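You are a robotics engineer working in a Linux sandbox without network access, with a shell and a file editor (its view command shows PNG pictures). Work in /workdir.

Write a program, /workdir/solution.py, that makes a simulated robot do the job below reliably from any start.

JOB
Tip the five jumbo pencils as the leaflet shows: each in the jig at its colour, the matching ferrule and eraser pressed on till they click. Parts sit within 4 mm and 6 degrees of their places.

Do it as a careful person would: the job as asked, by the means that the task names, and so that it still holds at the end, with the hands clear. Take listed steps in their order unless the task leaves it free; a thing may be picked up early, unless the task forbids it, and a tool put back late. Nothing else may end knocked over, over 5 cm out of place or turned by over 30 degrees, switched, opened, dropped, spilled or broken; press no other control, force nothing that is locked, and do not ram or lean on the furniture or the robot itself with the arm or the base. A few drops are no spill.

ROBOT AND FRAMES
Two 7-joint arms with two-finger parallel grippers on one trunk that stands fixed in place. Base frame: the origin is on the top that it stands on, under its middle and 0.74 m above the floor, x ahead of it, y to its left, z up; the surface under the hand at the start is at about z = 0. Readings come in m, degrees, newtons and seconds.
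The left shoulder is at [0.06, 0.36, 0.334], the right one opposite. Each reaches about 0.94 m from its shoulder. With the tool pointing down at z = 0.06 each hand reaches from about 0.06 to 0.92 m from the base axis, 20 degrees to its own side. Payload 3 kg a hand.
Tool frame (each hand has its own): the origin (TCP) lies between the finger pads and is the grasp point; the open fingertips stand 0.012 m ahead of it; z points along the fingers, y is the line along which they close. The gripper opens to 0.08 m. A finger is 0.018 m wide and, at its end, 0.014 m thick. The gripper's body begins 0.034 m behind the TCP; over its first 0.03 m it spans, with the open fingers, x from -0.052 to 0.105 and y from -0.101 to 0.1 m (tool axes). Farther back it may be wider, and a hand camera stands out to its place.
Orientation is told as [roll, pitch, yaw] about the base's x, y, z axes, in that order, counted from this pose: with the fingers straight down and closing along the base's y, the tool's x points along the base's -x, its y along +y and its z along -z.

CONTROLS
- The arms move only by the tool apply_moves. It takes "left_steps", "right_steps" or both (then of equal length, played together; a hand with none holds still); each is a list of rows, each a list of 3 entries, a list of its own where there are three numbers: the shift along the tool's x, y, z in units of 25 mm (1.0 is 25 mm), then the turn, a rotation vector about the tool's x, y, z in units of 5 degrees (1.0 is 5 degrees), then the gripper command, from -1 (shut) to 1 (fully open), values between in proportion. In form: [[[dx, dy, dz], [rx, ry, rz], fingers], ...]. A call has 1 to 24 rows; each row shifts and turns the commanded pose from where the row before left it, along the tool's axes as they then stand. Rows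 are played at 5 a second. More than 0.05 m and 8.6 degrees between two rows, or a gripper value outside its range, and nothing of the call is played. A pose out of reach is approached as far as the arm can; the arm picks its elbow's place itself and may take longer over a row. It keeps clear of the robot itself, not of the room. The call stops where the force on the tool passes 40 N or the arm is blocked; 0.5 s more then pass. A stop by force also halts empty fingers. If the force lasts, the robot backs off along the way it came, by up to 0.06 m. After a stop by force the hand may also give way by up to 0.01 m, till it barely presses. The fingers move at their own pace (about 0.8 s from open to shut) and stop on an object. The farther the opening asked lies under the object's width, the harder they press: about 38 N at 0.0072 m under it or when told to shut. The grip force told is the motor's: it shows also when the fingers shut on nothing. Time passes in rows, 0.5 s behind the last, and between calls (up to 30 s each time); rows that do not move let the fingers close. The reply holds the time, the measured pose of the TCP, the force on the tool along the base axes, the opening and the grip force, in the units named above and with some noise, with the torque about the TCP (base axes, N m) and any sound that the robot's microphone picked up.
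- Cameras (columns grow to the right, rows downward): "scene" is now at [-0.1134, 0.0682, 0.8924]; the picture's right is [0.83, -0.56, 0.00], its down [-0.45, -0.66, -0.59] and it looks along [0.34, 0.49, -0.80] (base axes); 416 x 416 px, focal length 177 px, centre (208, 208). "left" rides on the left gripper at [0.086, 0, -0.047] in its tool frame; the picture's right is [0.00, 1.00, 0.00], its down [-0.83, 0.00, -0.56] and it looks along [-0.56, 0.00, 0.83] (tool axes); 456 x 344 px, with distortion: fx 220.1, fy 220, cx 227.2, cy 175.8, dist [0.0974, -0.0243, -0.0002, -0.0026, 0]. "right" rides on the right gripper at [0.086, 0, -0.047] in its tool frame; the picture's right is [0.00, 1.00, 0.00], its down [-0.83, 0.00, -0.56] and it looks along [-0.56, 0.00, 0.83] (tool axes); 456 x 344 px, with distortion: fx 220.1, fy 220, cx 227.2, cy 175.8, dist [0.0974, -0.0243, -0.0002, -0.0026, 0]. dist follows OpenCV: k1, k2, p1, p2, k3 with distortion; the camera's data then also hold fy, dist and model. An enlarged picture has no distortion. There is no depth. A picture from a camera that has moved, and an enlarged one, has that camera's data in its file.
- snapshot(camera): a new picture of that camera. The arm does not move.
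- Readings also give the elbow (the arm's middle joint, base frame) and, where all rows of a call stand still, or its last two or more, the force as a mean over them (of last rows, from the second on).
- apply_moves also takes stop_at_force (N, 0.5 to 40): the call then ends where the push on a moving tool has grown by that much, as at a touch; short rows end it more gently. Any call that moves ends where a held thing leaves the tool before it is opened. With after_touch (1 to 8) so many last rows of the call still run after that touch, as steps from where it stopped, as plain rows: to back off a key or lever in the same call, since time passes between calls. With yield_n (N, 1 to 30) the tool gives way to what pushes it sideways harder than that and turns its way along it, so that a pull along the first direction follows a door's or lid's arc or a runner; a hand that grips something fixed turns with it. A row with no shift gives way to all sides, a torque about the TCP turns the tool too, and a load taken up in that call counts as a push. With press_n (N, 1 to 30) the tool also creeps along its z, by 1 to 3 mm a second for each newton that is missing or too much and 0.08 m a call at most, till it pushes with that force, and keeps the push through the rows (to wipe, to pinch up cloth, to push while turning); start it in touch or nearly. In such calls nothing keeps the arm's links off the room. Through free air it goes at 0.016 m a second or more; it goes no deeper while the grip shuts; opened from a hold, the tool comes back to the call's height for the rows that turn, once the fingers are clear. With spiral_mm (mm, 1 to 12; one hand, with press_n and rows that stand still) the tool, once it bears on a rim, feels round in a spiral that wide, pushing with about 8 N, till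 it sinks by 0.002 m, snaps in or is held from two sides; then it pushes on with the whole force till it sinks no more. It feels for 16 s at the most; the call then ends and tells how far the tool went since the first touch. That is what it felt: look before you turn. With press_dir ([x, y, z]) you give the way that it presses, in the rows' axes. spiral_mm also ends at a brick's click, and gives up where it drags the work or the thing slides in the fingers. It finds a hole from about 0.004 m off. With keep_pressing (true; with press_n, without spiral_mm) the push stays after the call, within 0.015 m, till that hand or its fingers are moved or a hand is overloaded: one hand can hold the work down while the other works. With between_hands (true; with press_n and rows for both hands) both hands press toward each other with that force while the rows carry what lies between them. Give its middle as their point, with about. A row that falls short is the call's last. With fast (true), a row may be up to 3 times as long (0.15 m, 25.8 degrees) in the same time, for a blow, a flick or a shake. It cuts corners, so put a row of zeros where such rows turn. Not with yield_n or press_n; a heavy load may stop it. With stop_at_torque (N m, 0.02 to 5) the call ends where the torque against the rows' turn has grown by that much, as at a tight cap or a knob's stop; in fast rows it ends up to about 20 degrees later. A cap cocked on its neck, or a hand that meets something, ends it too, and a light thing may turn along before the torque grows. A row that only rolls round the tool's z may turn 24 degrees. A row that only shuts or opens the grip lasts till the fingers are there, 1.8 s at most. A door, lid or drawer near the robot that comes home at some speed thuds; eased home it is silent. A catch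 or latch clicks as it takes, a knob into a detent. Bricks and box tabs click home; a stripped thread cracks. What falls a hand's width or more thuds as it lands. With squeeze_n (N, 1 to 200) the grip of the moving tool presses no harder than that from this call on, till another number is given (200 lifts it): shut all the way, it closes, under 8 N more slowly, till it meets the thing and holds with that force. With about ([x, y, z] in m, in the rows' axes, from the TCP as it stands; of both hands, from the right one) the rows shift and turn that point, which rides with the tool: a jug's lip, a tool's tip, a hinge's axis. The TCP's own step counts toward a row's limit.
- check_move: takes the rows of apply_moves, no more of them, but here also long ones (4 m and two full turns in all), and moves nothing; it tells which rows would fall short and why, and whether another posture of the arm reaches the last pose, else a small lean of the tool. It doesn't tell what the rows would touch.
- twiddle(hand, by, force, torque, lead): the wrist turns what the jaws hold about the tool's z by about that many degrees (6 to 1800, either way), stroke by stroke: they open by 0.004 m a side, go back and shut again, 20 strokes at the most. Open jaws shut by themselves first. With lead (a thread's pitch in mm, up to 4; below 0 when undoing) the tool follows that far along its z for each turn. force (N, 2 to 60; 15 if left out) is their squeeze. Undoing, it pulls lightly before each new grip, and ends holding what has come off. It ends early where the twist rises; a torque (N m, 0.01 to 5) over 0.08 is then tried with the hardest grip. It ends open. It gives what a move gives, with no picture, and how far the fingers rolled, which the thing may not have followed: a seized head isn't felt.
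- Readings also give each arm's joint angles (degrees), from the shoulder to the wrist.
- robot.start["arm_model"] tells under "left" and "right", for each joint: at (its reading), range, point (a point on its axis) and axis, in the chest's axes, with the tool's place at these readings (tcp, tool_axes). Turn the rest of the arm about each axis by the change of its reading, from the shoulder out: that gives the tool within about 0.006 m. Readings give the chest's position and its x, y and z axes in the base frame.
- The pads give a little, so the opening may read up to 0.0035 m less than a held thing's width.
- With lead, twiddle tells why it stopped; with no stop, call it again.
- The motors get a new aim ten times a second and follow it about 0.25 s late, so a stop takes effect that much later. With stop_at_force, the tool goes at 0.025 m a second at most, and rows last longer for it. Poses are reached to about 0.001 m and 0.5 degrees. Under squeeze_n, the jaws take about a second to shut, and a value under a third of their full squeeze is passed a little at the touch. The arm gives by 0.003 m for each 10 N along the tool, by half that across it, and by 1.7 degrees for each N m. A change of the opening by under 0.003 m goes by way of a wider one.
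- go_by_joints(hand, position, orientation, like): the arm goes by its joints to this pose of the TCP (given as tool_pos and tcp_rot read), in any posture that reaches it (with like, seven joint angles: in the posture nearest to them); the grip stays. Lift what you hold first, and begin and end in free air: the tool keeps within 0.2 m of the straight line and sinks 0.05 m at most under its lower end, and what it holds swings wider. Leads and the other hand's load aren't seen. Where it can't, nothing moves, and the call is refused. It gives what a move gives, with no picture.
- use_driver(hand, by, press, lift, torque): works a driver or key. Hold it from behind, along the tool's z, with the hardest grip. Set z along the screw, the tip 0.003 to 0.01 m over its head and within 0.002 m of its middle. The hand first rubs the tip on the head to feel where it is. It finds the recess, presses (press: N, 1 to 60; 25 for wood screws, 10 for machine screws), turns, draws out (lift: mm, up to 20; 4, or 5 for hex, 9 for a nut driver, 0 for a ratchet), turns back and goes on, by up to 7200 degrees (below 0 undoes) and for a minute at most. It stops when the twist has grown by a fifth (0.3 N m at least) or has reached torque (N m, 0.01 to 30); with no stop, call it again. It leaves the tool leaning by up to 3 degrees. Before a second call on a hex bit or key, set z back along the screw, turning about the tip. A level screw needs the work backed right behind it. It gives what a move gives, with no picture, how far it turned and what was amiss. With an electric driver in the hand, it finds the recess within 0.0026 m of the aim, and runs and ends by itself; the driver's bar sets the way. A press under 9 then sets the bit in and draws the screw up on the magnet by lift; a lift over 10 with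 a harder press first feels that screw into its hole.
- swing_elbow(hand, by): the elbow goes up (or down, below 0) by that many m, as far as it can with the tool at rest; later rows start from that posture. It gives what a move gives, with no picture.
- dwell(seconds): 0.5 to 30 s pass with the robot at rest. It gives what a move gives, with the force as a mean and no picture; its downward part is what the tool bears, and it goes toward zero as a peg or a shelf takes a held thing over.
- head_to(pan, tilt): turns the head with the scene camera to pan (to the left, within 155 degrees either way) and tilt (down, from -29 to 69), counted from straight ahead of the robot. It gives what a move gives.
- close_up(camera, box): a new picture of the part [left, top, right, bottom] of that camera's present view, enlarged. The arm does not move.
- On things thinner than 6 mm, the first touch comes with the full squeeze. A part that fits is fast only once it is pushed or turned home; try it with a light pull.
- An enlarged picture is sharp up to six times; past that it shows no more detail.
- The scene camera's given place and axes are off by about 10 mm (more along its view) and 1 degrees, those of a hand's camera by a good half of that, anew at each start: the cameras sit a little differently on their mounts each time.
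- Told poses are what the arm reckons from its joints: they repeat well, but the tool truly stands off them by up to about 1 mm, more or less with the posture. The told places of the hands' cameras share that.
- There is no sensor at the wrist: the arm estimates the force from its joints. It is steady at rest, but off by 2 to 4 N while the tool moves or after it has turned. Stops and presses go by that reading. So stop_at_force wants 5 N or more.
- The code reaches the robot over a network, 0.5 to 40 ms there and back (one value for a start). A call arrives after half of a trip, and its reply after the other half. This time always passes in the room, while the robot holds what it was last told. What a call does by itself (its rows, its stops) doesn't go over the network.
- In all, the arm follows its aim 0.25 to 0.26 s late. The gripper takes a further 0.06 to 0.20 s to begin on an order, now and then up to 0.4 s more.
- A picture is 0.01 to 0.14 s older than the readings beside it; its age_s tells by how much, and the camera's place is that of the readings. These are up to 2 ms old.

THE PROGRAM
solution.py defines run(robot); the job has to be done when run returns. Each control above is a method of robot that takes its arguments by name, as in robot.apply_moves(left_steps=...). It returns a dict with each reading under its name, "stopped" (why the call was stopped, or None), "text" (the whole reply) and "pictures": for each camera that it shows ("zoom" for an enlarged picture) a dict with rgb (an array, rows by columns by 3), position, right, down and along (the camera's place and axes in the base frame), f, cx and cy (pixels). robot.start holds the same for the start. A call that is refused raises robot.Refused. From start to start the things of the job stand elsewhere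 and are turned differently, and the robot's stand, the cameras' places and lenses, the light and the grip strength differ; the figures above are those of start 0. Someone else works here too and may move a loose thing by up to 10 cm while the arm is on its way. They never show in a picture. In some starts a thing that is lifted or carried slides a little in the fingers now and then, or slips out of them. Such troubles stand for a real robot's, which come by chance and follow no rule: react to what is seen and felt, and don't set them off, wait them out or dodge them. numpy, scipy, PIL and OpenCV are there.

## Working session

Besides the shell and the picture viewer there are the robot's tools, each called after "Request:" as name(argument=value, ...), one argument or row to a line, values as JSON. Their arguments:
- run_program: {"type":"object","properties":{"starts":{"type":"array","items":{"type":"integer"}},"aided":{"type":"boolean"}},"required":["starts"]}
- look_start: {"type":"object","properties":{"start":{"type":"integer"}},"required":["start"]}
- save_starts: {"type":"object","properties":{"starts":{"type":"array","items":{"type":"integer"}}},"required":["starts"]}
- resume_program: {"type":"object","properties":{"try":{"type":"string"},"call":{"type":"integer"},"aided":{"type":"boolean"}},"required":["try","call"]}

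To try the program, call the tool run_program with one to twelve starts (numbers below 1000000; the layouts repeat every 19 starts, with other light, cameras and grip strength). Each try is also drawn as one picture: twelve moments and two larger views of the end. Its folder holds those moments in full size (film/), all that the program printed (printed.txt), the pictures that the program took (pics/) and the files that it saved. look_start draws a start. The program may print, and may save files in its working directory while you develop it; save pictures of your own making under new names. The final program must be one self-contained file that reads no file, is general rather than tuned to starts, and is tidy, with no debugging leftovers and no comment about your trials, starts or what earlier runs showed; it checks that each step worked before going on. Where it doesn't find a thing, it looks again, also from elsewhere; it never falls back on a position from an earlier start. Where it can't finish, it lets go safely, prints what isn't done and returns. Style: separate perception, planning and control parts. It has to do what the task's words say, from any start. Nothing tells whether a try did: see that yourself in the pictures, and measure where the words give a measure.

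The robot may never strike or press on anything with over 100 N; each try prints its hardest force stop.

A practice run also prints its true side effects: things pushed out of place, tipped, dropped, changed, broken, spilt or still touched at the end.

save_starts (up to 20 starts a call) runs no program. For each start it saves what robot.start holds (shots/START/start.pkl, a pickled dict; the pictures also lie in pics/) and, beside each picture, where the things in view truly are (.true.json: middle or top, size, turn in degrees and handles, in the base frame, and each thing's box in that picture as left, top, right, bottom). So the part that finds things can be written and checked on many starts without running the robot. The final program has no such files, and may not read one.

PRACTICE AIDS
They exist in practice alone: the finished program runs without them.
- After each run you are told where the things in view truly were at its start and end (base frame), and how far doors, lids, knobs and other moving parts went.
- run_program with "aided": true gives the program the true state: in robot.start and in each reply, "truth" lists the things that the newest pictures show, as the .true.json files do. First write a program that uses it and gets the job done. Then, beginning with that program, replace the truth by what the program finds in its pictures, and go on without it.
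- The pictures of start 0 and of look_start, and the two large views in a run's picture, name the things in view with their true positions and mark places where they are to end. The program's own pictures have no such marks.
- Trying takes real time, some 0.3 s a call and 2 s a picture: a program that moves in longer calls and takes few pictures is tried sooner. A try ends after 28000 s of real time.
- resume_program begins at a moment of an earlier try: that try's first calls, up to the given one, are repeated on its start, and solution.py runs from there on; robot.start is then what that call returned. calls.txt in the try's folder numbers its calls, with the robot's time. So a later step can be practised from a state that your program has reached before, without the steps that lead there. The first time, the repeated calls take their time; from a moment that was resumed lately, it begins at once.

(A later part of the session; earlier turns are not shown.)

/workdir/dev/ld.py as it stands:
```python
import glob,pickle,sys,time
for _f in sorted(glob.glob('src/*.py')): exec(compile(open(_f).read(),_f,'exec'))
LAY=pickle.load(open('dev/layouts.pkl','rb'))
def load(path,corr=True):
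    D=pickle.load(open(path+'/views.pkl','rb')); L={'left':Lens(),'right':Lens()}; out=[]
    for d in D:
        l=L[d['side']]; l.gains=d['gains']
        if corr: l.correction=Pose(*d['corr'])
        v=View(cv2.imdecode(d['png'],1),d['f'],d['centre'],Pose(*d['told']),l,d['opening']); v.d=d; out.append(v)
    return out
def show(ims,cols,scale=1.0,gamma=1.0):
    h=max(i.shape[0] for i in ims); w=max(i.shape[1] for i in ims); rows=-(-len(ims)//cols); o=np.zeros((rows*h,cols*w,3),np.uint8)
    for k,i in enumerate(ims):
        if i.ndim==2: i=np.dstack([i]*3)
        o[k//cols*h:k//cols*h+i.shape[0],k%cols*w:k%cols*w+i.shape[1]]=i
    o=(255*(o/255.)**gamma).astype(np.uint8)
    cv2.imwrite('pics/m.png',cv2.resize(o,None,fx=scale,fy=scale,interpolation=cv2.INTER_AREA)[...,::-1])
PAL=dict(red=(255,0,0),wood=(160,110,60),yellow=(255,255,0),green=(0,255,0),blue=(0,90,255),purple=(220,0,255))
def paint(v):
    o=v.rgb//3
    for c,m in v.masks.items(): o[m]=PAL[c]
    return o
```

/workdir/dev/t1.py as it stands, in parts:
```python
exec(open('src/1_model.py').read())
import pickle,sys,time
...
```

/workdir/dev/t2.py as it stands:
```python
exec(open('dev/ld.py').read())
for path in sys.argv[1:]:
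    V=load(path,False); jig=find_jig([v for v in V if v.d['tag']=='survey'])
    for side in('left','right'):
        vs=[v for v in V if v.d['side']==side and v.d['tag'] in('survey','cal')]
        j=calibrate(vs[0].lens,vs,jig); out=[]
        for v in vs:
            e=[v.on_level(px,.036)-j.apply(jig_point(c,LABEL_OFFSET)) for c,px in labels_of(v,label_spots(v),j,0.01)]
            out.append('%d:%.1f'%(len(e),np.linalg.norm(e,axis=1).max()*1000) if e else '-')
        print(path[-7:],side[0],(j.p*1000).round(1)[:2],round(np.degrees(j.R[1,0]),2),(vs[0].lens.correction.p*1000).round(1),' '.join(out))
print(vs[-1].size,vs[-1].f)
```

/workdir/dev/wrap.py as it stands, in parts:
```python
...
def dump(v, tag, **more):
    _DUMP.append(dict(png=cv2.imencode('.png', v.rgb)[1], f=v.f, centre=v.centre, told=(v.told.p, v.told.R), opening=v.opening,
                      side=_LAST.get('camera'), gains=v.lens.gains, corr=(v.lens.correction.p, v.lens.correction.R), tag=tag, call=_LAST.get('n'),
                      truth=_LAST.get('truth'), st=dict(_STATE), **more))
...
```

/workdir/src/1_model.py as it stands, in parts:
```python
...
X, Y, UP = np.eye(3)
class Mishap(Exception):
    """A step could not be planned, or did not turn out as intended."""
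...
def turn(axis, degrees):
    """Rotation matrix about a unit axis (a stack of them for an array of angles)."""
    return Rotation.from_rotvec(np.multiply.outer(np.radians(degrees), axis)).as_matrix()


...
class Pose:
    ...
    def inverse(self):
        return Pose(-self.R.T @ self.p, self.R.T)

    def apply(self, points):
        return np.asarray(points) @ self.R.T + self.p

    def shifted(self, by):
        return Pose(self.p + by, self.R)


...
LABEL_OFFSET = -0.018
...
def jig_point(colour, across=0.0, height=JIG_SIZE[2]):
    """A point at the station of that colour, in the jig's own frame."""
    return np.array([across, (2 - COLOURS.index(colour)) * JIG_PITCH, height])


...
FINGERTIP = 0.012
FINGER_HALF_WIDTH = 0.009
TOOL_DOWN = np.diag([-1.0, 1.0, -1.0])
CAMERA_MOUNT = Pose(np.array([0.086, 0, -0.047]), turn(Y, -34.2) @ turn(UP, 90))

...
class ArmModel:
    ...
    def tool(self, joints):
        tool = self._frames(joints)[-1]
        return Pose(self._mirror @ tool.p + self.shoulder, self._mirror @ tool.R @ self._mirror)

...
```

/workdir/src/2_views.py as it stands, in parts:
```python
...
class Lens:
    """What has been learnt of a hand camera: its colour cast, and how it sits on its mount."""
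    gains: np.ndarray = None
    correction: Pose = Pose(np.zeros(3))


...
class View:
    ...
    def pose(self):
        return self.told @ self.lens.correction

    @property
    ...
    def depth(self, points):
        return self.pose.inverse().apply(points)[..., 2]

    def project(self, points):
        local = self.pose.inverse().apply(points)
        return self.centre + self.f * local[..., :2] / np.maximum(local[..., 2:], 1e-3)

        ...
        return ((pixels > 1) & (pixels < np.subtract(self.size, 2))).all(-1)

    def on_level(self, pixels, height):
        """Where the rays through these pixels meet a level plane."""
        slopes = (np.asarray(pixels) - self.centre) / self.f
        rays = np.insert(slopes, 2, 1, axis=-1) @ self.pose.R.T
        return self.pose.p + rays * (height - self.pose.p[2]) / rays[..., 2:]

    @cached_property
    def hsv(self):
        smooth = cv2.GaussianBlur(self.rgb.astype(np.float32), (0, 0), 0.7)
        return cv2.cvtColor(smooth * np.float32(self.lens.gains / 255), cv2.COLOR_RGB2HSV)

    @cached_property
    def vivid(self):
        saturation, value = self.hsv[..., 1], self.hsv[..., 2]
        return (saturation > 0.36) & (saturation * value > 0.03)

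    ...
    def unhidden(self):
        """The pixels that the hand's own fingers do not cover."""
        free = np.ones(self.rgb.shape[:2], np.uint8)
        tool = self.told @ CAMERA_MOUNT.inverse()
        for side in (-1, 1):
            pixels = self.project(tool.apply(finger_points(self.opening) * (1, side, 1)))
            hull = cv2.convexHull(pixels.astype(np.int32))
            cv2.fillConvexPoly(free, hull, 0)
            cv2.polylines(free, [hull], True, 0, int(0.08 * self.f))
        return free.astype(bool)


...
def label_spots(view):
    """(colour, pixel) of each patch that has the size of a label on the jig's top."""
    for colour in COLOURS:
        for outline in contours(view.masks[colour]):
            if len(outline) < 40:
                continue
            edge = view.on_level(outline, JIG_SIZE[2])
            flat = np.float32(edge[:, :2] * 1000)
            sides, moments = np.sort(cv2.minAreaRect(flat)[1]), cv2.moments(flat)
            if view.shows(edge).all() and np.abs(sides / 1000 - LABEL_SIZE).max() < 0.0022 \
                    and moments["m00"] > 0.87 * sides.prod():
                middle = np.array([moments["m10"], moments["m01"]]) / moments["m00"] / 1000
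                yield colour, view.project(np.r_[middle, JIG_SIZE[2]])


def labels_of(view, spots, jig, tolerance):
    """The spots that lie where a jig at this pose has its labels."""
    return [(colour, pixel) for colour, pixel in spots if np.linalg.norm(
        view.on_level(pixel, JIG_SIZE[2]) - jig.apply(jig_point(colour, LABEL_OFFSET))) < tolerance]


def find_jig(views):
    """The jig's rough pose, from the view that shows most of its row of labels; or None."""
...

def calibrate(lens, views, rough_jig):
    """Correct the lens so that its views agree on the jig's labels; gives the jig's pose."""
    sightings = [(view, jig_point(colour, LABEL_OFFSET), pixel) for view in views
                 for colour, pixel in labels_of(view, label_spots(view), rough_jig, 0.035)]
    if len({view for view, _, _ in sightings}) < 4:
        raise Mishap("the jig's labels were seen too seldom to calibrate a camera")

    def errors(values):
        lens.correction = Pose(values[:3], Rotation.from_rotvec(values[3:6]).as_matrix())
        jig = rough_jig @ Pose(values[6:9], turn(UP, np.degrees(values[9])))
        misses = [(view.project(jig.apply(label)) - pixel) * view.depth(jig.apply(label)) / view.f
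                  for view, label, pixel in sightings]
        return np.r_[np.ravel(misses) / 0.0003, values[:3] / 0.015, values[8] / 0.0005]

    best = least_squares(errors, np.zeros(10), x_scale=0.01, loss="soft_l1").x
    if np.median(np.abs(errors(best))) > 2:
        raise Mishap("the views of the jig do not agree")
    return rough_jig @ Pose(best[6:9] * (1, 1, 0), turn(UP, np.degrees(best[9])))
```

View /workdir/pics/m.png

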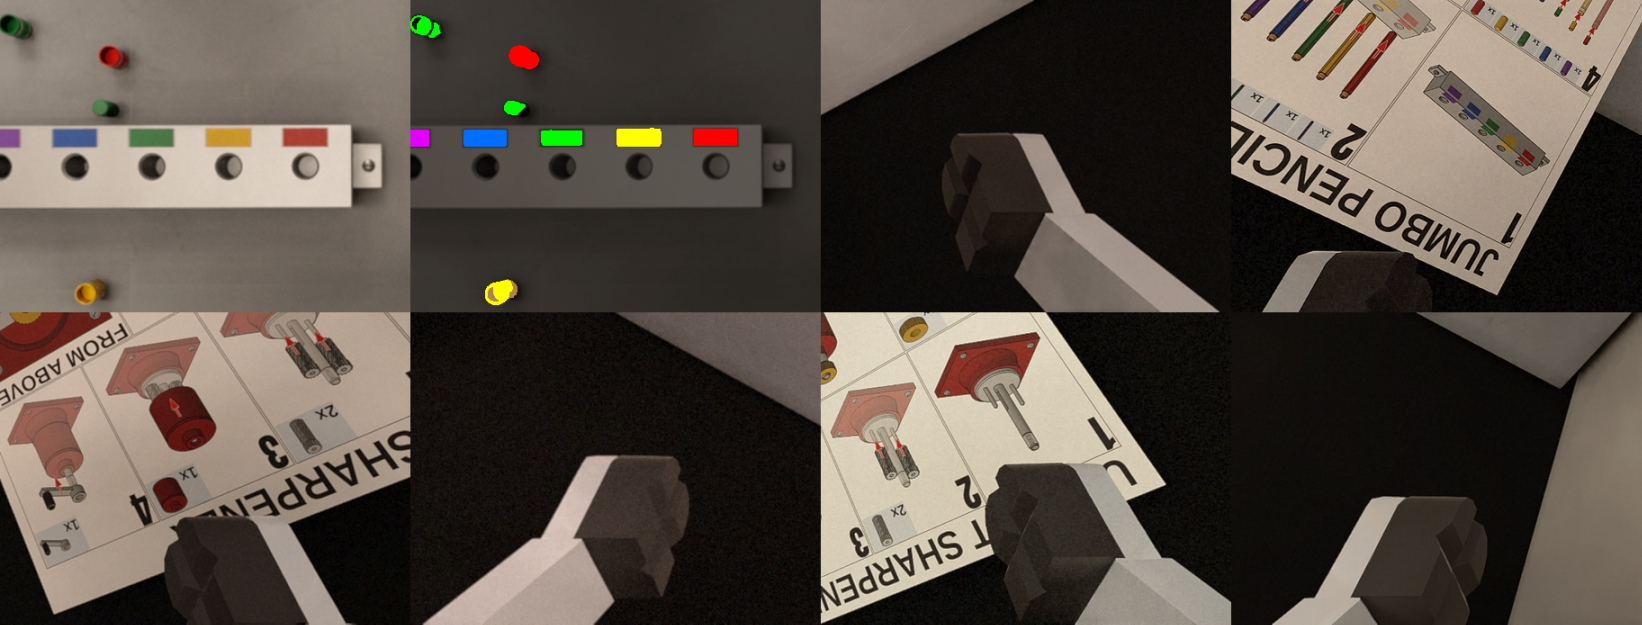

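```bash
cd /workdir && sed -i 's/LABEL_SIZE).max() < 0.0022/LABEL_SIZE).max() < 0.003/; s/> 0.87 \* sides/> 0.85 * sides/' src/2_views.py && cat > dev/t3.py <<'E'
exec(open('dev/ld.py').read())
for path in sys.argv[1:]:
    V=load(path,False); rough=find_jig([v for v in V if v.d['tag']=='survey'])
    for side in('left','right'):
        vs=[v for v in V if v.d['side']==side and v.d['tag'] in('survey','cal')]; lens=vs[0].lens
        j=calibrate(lens,vs,rough)
        S=[(v,jig_point(c,LABEL_OFFSET),px) for v in vs for c,px in labels_of(v,label_spots(v),j,0.006)]
        out=[]
        for use in ([],[10],[10,11,12],[10,11,12,13,14]):
            def err(y):
                x=np.zeros(15); x[:10]=y[:10]; x[use]=y[10:]
                lens.correction=Pose(x[:3],Rotation.from_rotvec(x[3:6]).as_matrix()); jig=j@Pose(x[6:9],turn(UP,np.degrees(x[9]))); r=[]
                for v,l,px in S:
                    loc=v.pose.inverse().apply(jig.apply(l)); n=loc[:2]/loc[2]
                    n=n*(1+x[10])*(1,1+x[14])*(1+x[13]*n@n)+x[11:13]
                    r.append((n-(px-v.centre)/v.f)*loc[2]*1000)
                return np.r_[np.ravel(r),x[8]*600]
            r=least_squares(err,np.zeros(10+len(use)),x_scale=0.01,loss='soft_l1',f_scale=0.3)
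            out.append('%.2f %s %s'%(np.sqrt((r.fun**2).mean()),(r.x[:3]*1000).round(1),(r.x[10:]*100).round(1)))
        print(path[-2:],side[0],' | '.join(out))
E
python dev/t3.py runs/014_start{20,22,23,24,27,32}
```

```text
20 l 0.20 [ 1.6  5.4 -0.4] [] | 0.20 [1.6 5.4 0.2] [-0.2] | 0.20 [1.7 5.4 0.5] [-0.3  0.1 -0.4] | 0.20 [1.7 5.4 0.6] [-0.3  0.2 -0.4 -0.   0.1]
20 r 0.19 [ 1.   8.5 -1.6] [] | 0.19 [ 1.1  8.5 -0.8] [-0.2] | 0.19 [ 1.1  8.5 -1.1] [-0.1  0.1  0.2] | 0.19 [ 1.2  8.5 -0.6] [-0.3 -0.2  0.2 -0.3  0.1]
22 l 0.31 [ -0.8   0.2 -11.3] [] | 0.31 [ -0.8   0.2 -11. ] [-0.1] | 0.31 [ -0.5   0.2 -11.2] [-0.1  0.1  0.7] | 0.31 [ -0.6   0.2 -11. ] [-0.2  0.7  0.8 -0.7  0.1]
22 r 0.23 [-0.6 -4.6  1.1] [] | 0.22 [-0.7 -4.7 -0.6] [0.5] | 0.20 [-0.9 -4.6  0.4] [ 0.1 -0.3  0.2] | 0.20 [-0.9 -4.6  0.5] [ 0.1 -0.5  0.2 -0.2 -0. ]
23 l 0.14 [ 6.6 -1.  -1.4] [] | 0.14 [ 6.6 -1.  -1.4] [-0.] | 0.14 [ 6.6 -1.  -1.6] [ 0.1 -0.1  0.2] | 0.14 [ 6.6 -1.  -1.5] [ 0.   0.   0.2 -0.1  0. ]
23 r 0.23 [ -2.5   1.7 -13.9] [] | 0.22 [ -2.5   1.7 -14.5] [0.2] | 0.22 [ -2.6   1.6 -14.4] [ 0.1 -0.   0.3] | 0.22 [ -2.5   1.6 -13.9] [ 0.  -0.3  0.2 -0.4 -0.1]
24 l 0.12 [-3.5 -0.8 -0.6] [] | 0.12 [-3.4 -0.8 -1. ] [0.1] | 0.12 [-3.4 -0.8 -0.9] [0.1 0.  0.2] | 0.12 [-3.5 -0.8 -0.6] [ 0.   0.3  0.2 -0.4  0. ]
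24 r 0.20 [  6.4  -3.3 -12.4] [] | 0.20 [  6.4  -3.3 -13.3] [0.2] | 0.19 [  6.4  -3.3 -13.8] [0.4 0.1 0.7] | 0.19 [  6.4  -3.3 -13.6] [ 0.4 -0.1  0.6 -0.3 -0. ]
27 l 0.11 [ 0.3 -3.5 -1.1] [] | 0.11 [ 0.4 -3.5 -1.4] [0.1] | 0.11 [ 0.3 -3.5 -1.6] [ 0.2 -0.  -0.2] | 0.10 [ 0.3 -3.5 -1.3] [ 0.1  0.1 -0.2 -0.2  0.1]
27 r 0.13 [-1.2  2.  -1.2] [] | 0.13 [-1.2  2.  -1. ] [-0.] | 0.13 [-1.3  2.  -0.9] [-0.1 -0.  -0.1] | 0.13 [-1.2  2.  -1. ] [-0.1 -0.1 -0.1 -0.   0.1]
32 l 0.18 [ 1.8 -2.3  4.2] [] | 0.18 [ 1.8 -2.3  3.6] [0.2] | 0.18 [ 1.9 -2.3  4. ] [ 0.   0.2 -0.1] | 0.18 [ 1.9 -2.3  4. ] [ 0.   0.2 -0.1 -0.   0. ]
32 r 0.24 [  3.9  -5.3 -10.2] [] | 0.24 [ 4.  -5.2 -8.9] [-0.4] | 0.24 [ 4.1 -5.2 -9.1] [-0.3  0.1 -0.1] | 0.24 [ 4.1 -5.2 -8.5] [-0.5 -0.1 -0.  -0.1  0.1]
```

```bash
cd /workdir && python - <<'E'
s=open('src/2_views.py').read()
s=s.replace('''        jig = rough_jig @ Pose(values[6:9], turn(UP, np.degrees(values[9])))
''','''        jig = jig_at(values)
''').replace('''    def errors(values):
        lens.corr''','''    def jig_at(values):
        return rough_jig @ Pose(np.r_[values[6:8], 0], turn(UP, np.degrees(values[8])))

    def errors(values):
        lens.corr''').replace(", values[8] / 0.0005]","]").replace("np.zeros(10)","np.zeros(9)").replace("    return rough_jig @ Pose(best[6:9] * (1, 1, 0), turn(UP, np.degrees(best[9])))","    return jig_at(best)")
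open('src/2_views.py','w').write(s)
E
cat >> dev/ld.py <<'E'
def loadcal(path):
    V=load(path,False); rough=find_jig([v for v in V if v.d['tag']=='survey'])
    for side in('right','left'):
        vs=[v for v in V if v.d['side']==side and v.d['tag'] in('survey','cal')]; j=calibrate(vs[0].lens,vs,rough)
    return V,j
E
cat > /tmp/a.py <<'E'
exec(open('dev/ld.py').read())
ims=[]
for s in (19,20,21,22,23,24,27,32,34):
    V,j=loadcal('runs/014_start%d'%s)
    for v in V:
        if v.d['tag']!='finger': continue
        st=v.d['st']; h=v.d['side']; tool=v.told@CAMERA_MOUNT.inverse()
        side=1 if v.centre[0]<200 else -1
        Z,Yy=np.meshgrid(np.arange(0.018,0.004,-0.0001),np.arange(0.036,0.058,0.0001),indexing='ij')
        uv=v.project(tool.apply(np.stack([0*Z+0.009,side*Yy,Z],-1))).astype(np.float32); im=cv2.remap(v.rgb,uv[...,0],uv[...,1],1)
        im[60,::3]=(0,255,0); im[::3,40]=(0,255,0); im[::3,130]=(0,255,0); cv2.putText(im,'%d%s'%(s,h[0]),(2,12),0,.4,(255,255,0)); ims.append(im)
show(ims,8,0.9,0.7)
E
rm pics/m.png; python /tmp/a.py;  python dev/t2.py $(ls -d runs/014_* | grep -v 26) | cut -c1-120 | grep ' r '
```

```text
start19 r [303.9 471. ] -0.45 [  2.    0.8 -11.4] 5:0.4 4:0.4 4:0.5 5:0.7 5:0.3 5:0.7 5:0.4 5:0.6 5:0.2
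start20 r [304.9  18.9] 0.01 [ 1.2  7.6 -0.6] 5:0.2 3:0.4 - 5:0.8 5:0.5 5:0.7 3:0.8 5:0.3 5:0.4 5:0.8 5:0.5 3:0.3
start21 r [254.8  19.1] 0.04 [-0.8 -2.7  3.7] 5:0.4 3:0.2 - 5:1.4 5:0.4 5:0.2 5:0.3 5:0.5 5:0.3 5:0.5 5:0.3 5:0.6
start22 r [304.4  69.3] -0.04 [-0.4 -5.   1.7] 5:0.2 3:0.8 - 5:0.3 5:0.5 5:0.4 4:0.8 5:0.3 5:0.1 5:0.6 5:0.5 4:0.6
start23 r [305.9 -80.2] -0.07 [ -2.4   0.8 -12.5] 5:0.3 5:0.5 3:0.2 - 5:0.8 5:0.3 5:0.6 4:1.8 4:0.7 5:1.1 5:0.2 5:0.7 5:
start24 r [305.2 -30.2] -0.05 [  6.4  -6.3 -10.7] 5:0.6 4:0.3 1:0.2 5:1.6 5:0.4 5:2.9 5:1.0 4:0.4 5:1.1 5:0.6 5:0.5 5:0.
start27 r [ 305.  -129.5] -0.05 [-1.2  1.2 -0. ] 4:0.2 5:0.2 3:0.2 1:0.4 5:0.5 5:0.2 5:0.3 5:1.1 4:0.7 5:0.5 5:0.2 5:0.7
start32 r [305.3  20.9] 0.07 [ 4.1 -6.3 -9.2] 5:0.2 4:0.2 1:0.2 5:1.3 5:0.5 5:0.7 3:1.0 5:0.9 5:0.6 5:0.6 5:0.4 3:0.8
start34 r [255.6  20.2] 0.04 [-6.  -4.4 -5.3] 5:0.3 3:0.2 - 4:0.4 5:0.1 5:0.5 5:0.9 4:1.2 5:0.8 5:0.3 5:0.5 5:0.3
```

View /workdir/pics/m.png

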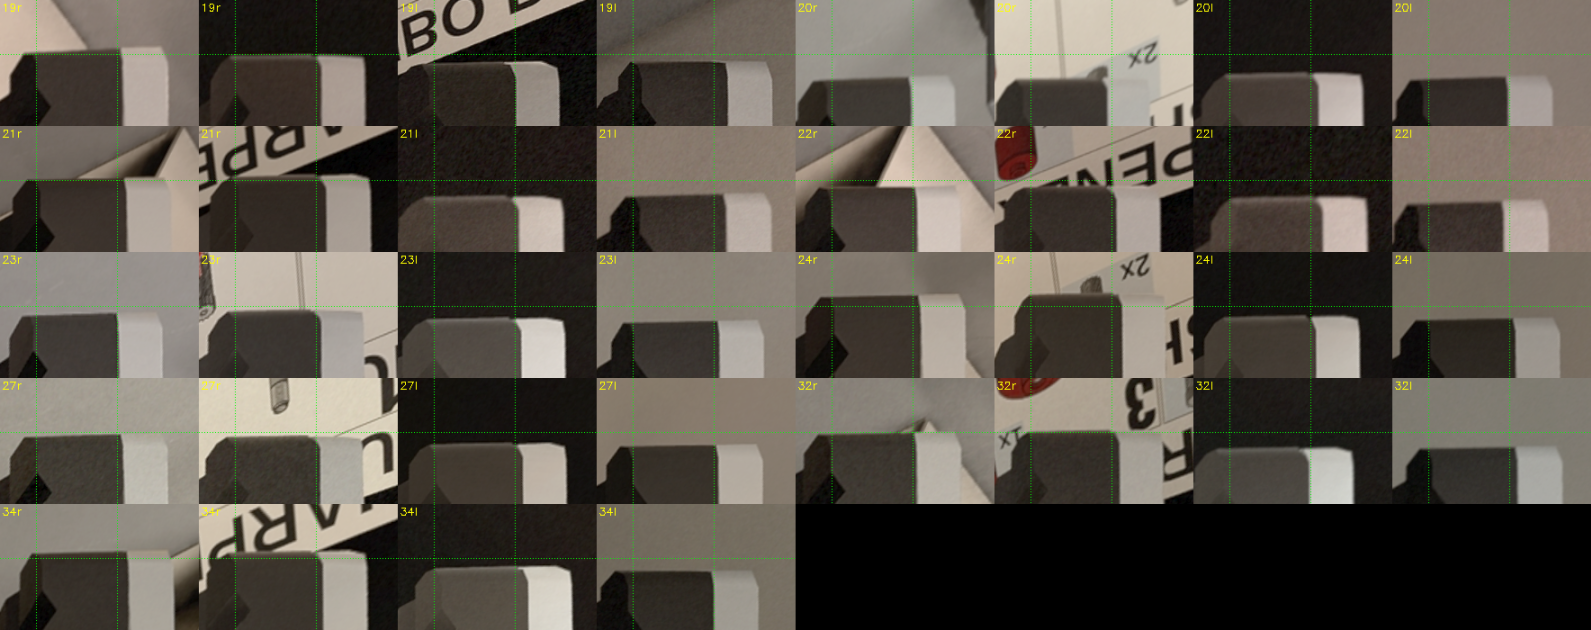

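```bash
cd /workdir && cat > /tmp/a.py <<'E'
exec(open('dev/ld.py').read())
for s in (19,20,24):
    V=load('runs/014_start%d'%s,False)
    for h in('left','right'):
        D=[]
        for v in V:
            if v.d['side']!=h or v.d['tag'] not in('cal','finger'): continue
            st=v.d['st']; t=v.told@CAMERA_MOUNT.inverse(); R=Rotation.from_euler('xyz',st[h+'_tcp_rot'],degrees=True).as_matrix()@TOOL_DOWN
            D.append(np.r_[(t.p-st[h+'_tool_pos'])*1000,Rotation.from_matrix(R.T@t.R).as_rotvec(degrees=True)])
        print(s,h,np.mean(D,0).round(2),np.std(D,0).round(2))
E
python /tmp/a.py; grep -A3 -m1 ' #6[0-9] go' runs/014_start24/o.txt | cut -c1-100
```

```text
19 left [-0.89  0.45 -0.38 -0.02 -0.02  0.05] [0.24 0.29 0.19 0.07 0.06 0.02]
19 right [-0.44 -0.1   1.08  0.01  0.    0.06] [0.13 0.3  0.17 0.05 0.03 0.03]
20 left [-0.07 -1.09 -0.47  0.01 -0.04 -0.06] [0.23 0.29 0.22 0.05 0.03 0.04]
20 right [-0.11 -0.63  0.97  0.04  0.   -0.07] [0.62 0.64 0.32 0.06 0.04 0.02]
24 left [ 0.01 -0.79 -0.37 -0.01 -0.01 -0.06] [0.34 0.31 0.14 0.07 0.06 0.03]
24 right [-0.01 -0.43  1.14 -0.02 -0.01 -0.03] [0.37 0.29 0.26 0.07 0.08 0.04]
   #61 go r 31.4 [0.3848, -0.3899, 0.3982] [2.9, 16.6, -19.3] q [-10, -32, 1, 137, 6, 90, 10] F [1.4
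   #62 go r 32.9 [0.3499, -0.1966, 0.3433] [-0.1, 33.8, 0.1] q [19, -18, 2, 134, 12, 95, 19] F [0.9,
   #63 ap r 33.6 [0.3497, -0.1963, 0.3431] [0.1, 33.8, 0.0] q [19, -18, 2, 135, 12, 95, 19] F [-0.3,
   #74 go r 35.7 [0.3497, -0.3668, 0.3429] [0.3, 33.8, 0.1] q [-4, -23, 3, 139, 0, 98, -2] F [2.8, 2
```

```bash
cd /workdir && python - <<'E'
s=open('src/2_views.py').read()
s=s.replace('''    """What has been learnt of a hand camera: its colour cast, and how it sits on its mount."""
    gains: np.ndarray = None
    correction: Pose = Pose(np.zeros(3))
''','''    """What has been learnt of a hand camera."""
    gains: np.ndarray = None               # undo its colour cast
    correction: Pose = Pose(np.zeros(3))   # how it sits on its mount
    level: float = 0.0                     # how much higher it is than its arm reckons
''').replace('''        return self.told @ self.lens.correction
''','''        return (self.told @ self.lens.correction).shifted(UP * self.lens.level)

    @property
    def tool(self):
        return (self.told @ CAMERA_MOUNT.inverse()).shifted(UP * self.lens.level)
''').replace('''        tool = self.told @ CAMERA_MOUNT.inverse()
''','').replace("self.project(tool.apply(finger_points","self.project(self.tool.apply(finger_points")
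s=s.replace('''    @cached_property
    def hsv(self):''','''    def sample(self, image, grid):
        """An image of this view, read off at a two-dimensional grid of points."""
        pixels = np.float32(self.project(grid))
        return cv2.remap(np.float32(image), pixels, None, cv2.INTER_LINEAR,
                         borderMode=cv2.BORDER_REPLICATE)

    @cached_property
    def hsv(self):''')
s=s[:s.index("def calibrate")]+'''def pad_corner(view, side):
    """The outer corner of a dark finger pad: its place on the tool and its pixel."""
    corner = np.array(PAD_CORNER) + Y * view.opening / 2
    steps = np.linspace(-0.005, 0.005, 101)
    grid = (corner + steps[:, None, None] * UP + steps[None, :, None] * Y) * (1, side, 1)
    patch = cv2.GaussianBlur(view.sample(view.hsv[..., 2], view.tool.apply(grid)), (0, 0), 1.5)
    row = np.gradient(patch[:, :30].mean(1)).argmax()
    column = np.gradient(patch[:20].mean(0))[:80].argmax()
    return corner * (1, side, 1), view.project(view.tool.apply(grid[row, column]))


def calibrate(lens, jig_views, finger_views, rough_jig):
    """Correct a lens till its views agree on the jig's labels and on the hand's own fingers.

    Gives the jig's pose.
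    """
    labels = [(view, jig_point(colour, LABEL_OFFSET), pixel) for view in jig_views
              for colour, pixel in labels_of(view, label_spots(view), rough_jig, 0.04)]
    if len({view for view, _, _ in labels}) < 4:
        raise Mishap("the jig's labels were seen too seldom to calibrate a camera")

    def adopt(values):
        lens.correction = Pose(values[:3], Rotation.from_rotvec(values[3:6]).as_matrix())
        lens.level = values[6]
        return rough_jig @ Pose(np.r_[values[7:9], 0], turn(UP, np.degrees(values[9])))

    def miss(view, point, pixel):
        return (view.project(point) - pixel) * view.depth(point) / view.f

    def errors(values, corners):
        jig = adopt(values)
        misses = [miss(view, jig.apply(point), pixel) for view, point, pixel in labels] \\
            + [miss(view, view.tool.apply(point), pixel) for view, point, pixel in corners]
        return np.r_[np.ravel(misses) / 0.0003, values[:3] / 0.015, values[6] / 0.0007]

    rough = least_squares(errors, np.zeros(10), x_scale=0.01, loss="soft_l1", args=([],))
    corners = [(view, *pad_corner(view, side)) for view in finger_views for side in (-1, 1)]
    fine = least_squares(errors, rough.x, x_scale=0.01, loss="cauchy", args=(corners,))
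    if np.median(np.abs(fine.fun)) > 2:
        raise Mishap("the views of the jig do not agree")
    return adopt(fine.x)
'''
open('src/2_views.py','w').write(s)
s=open('src/1_model.py').read()
s=s.replace("FINGER_HALF_WIDTH = 0.009\n","FINGER_HALF_WIDTH = 0.009\nPAD_CORNER = (0.009, 0.009, 0.0109)\n")
open('src/1_model.py','w').write(s)
s=open('dev/ld.py').read()
s=s.replace("j=calibrate(vs[0].lens,vs,rough)","j=calibrate(vs[0].lens,vs,[v for v in V if v.d['side']==side and v.d['tag'] in('survey','first','fingers')],rough)")
open('dev/ld.py','w').write(s)
E
cat > /tmp/a.py <<'E'
exec(open('dev/ld.py').read())
C={}
for s in (19,20,21,22,23,24,27,32,34):
    t=time.time(); V,j=loadcal('runs/014_start%d'%s); t=time.time()-t
    for h in('left','right'):
        vs=[v for v in V if v.d['side']==h]; l=vs[0].lens
        e=[(v.project(v.tool.apply(c))-px)*0.09/v.f*1000 for v in vs if v.d['tag'] in('survey','first') for c,px in(pad_corner(v,1),pad_corner(v,-1))]
        r=[np.linalg.norm(v.on_level(px,.036)-j.apply(jig_point(c,LABEL_OFFSET)))*1000 for v in vs if v.d['tag']=='cal' for c,px in labels_of(v,label_spots(v),j,0.01)]
        print(s,h[0],(l.correction.p*1000).round(1),round(l.level*1000,1),np.linalg.norm(e,axis=1).round(1) if e else '',np.percentile(r,[50,100]).round(1),round(t,1))
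    C[s]=(j.p,j.R,{v.d['side']:(v.lens.correction.p,v.lens.correction.R,v.lens.level) for v in V})
pickle.dump(C,open('dev/cal14.pkl','wb'))
E
python /tmp/a.py
```

```text
19 l [ 5.8 -8.7  7.2] 0.0 [1.1 0.1 1.1 0.1 1.1 0.1 1.1 0.1 1.2 0.1 1.1 0.1 1.  0.1] [0.4 1. ] 2.4
19 r [  1.6   1.8 -12.9] -1.3  [0.6 1.2] 2.4
20 l [1.8 4.8 0.2] 0.5 [0.3 0.7 0.3 0.8 0.2 0.8 0.2 3.2] [0.3 0.8] 2.3
20 r [ 0.8  8.2 -1.1] -0.9 [1.8 2.  1.8 1.9 1.8 2. ] [0.4 0.8] 2.3
21 l [ 2.9  3.8 11.8] 0.7 [1.4 0.1 1.4 0.1 1.4 0.1 1.4 0.3] [0.4 0.8] 2.0
21 r [-0.9 -1.4  3.2] -0.8 [0.5 0.7 0.5 0.7 0.5 0.7] [0.3 1.1] 2.0
22 l [  0.3  -0.1 -10.3] 0.5 [0.2 0.1 0.2 0.1 0.2 0.1 0.2 0.1] [0.4 1.6] 2.1
22 r [-0.7 -4.6  1.6] -0.5 [0.1 0.5 0.1 0.5 0.1 0.5 0.1 0.5] [1.3 2. ] 2.1
23 l [ 6.8 -1.  -1.1] 0.4 [0.5 0.3 0.5 0.3 0.5 0.3] [0.2 0.5] 1.9
23 r [ -2.8   1.1 -13. ] -1.0 [0.2 0.4 0.2 0.4 0.2 0.4 0.2 0.4] [1.2 2.4] 1.9
24 l [-3.2 -1.  -0.1] 0.0 [0.8 0.3 0.8 0.3 0.8 0.3 0.8 0.3] [0.2 0.5] 1.9
24 r [  6.2  -3.9 -11.9] -1.7 [0.5 0.5 0.5 0.5 0.5 0.5] [0.6 0.9] 1.9
27 l [ 0.3 -3.3 -1. ] 0.5 [0.4 0.7 0.3 0.7 0.3 0.7] [0.1 0.4] 2.0
27 r [-1.5  1.8 -0.5] -0.9 [0.3 0.9 0.2 0.8 0.2 0.8 0.3 0.8 0.2 0.8] [0.7 0.9] 2.0
32 l [ 1.7 -2.6  4.5] 0.3 [0.8 0.1 0.7 0.1 0.8 0.1 0.8 0.1] [0.2 0.7] 1.6
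32 r [ 3.6 -5.3 -9.6] -1.1 [0.3 0.3 0.3 0.2 0.2 0.3] [1.1 1.4] 1.6
34 l [-1.4 -6.5  4.8] 0.5 [0.2 0.5 0.1 0.5 0.2 0.5 0.1 0.5] [0.3 0.9] 1.9
34 r [-6.1 -2.7 -6. ] -1.0 [0.1 0.8 0.1 0.8 0.1 0.9] [0.3 0.9] 1.9
```

```bash
cd /workdir && sed -i 's/+ \[miss(view, view.tool/+ [3 * miss(view, view.tool/; s/loss="cauchy", args/loss="soft_l1", args/; s/values\[6\] \/ 0.0007/values[6] \/ 0.001/' src/2_views.py && python /tmp/a.py
```

```text
19 l [ 5.1 -8.2  8. ] 0.3 [0.  0.1 0.1 0.1 0.  0.  0.  0.  0.  0.  0.  0.1 0.  0.1] [0.5 1. ] 2.0
19 r [  1.6   1.8 -12.8] -1.3  [0.6 1.2] 2.0
20 l [2.2 5.  0.8] 0.6 [0.1 0.1 0.2 0.1 0.1 0.2 0.1 3.5] [0.3 0.9] 2.0
20 r [ 1.3  6.2 -0.1] -0.1 [0.1 0.2 0.1 0.2 0.2 0.2] [0.5 1.2] 2.0
21 l [ 2.   4.2 12.7] 1.0 [0.1 0.  0.1 0.1 0.1 0.  0.1 0.2] [0.4 1.1] 1.8
21 r [-0.9 -0.9  4. ] -0.6 [0.2 0.2 0.2 0.3 0.1 0.2] [0.5 1.5] 1.8
22 l [  0.2  -0.1 -10.1] 0.5 [0.1 0.1 0.1 0.1 0.1 0.1 0.1 0. ] [0.4 1.6] 1.9
22 r [-0.5 -4.3  2. ] -0.4 [0.1 0.1 0.1 0.1 0.1 0.  0.  0. ] [1.3 2.1] 1.9
23 l [ 6.7 -0.6 -0.5] 0.7 [0.2 0.1 0.2 0.1 0.2 0.1] [0.3 0.6] 1.8
23 r [ -2.8   1.2 -12.6] -0.9 [0.1 0.2 0.1 0.3 0.1 0.2 0.1 0.2] [1.3 2.4] 1.8
24 l [-3.5 -0.6  0.8] 0.3 [0.1 0.1 0.2 0.1 0.1 0.1 0.1 0.1] [0.3 0.8] 1.9
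24 r [  6.   -3.6 -11. ] -1.5 [0.1 0.2 0.1 0.2 0.1 0.2] [0.6 1.2] 1.9
27 l [ 0.6 -2.8 -0.2] 0.7 [0.1 0.1 0.1 0.1 0.1 0.1] [0.3 0.6] 2.0
27 r [-1.2  2.1  0.3] -0.5 [0.  0.1 0.  0.1 0.  0.1 0.  0.1 0.  0.1] [0.8 1. ] 2.0
32 l [ 1.2 -2.4  5. ] 0.5 [0.1 0.  0.1 0.1 0.1 0.  0.1 0. ] [0.3 0.7] 1.8
32 r [ 3.7 -5.1 -9.2] -1.0 [0.2 0.2 0.1 0.1 0.1 0.2] [1.1 1.4] 1.8
34 l [-1.3 -6.3  5.1] 0.5 [0.1 0.1 0.1 0.1 0.1 0.1 0.1 0.1] [0.3 0.9] 1.9
34 r [-5.7 -2.4 -5.4] -0.8 [0.1 0.3 0.1 0.3 0.1 0.3] [0.5 1. ] 1.9
```

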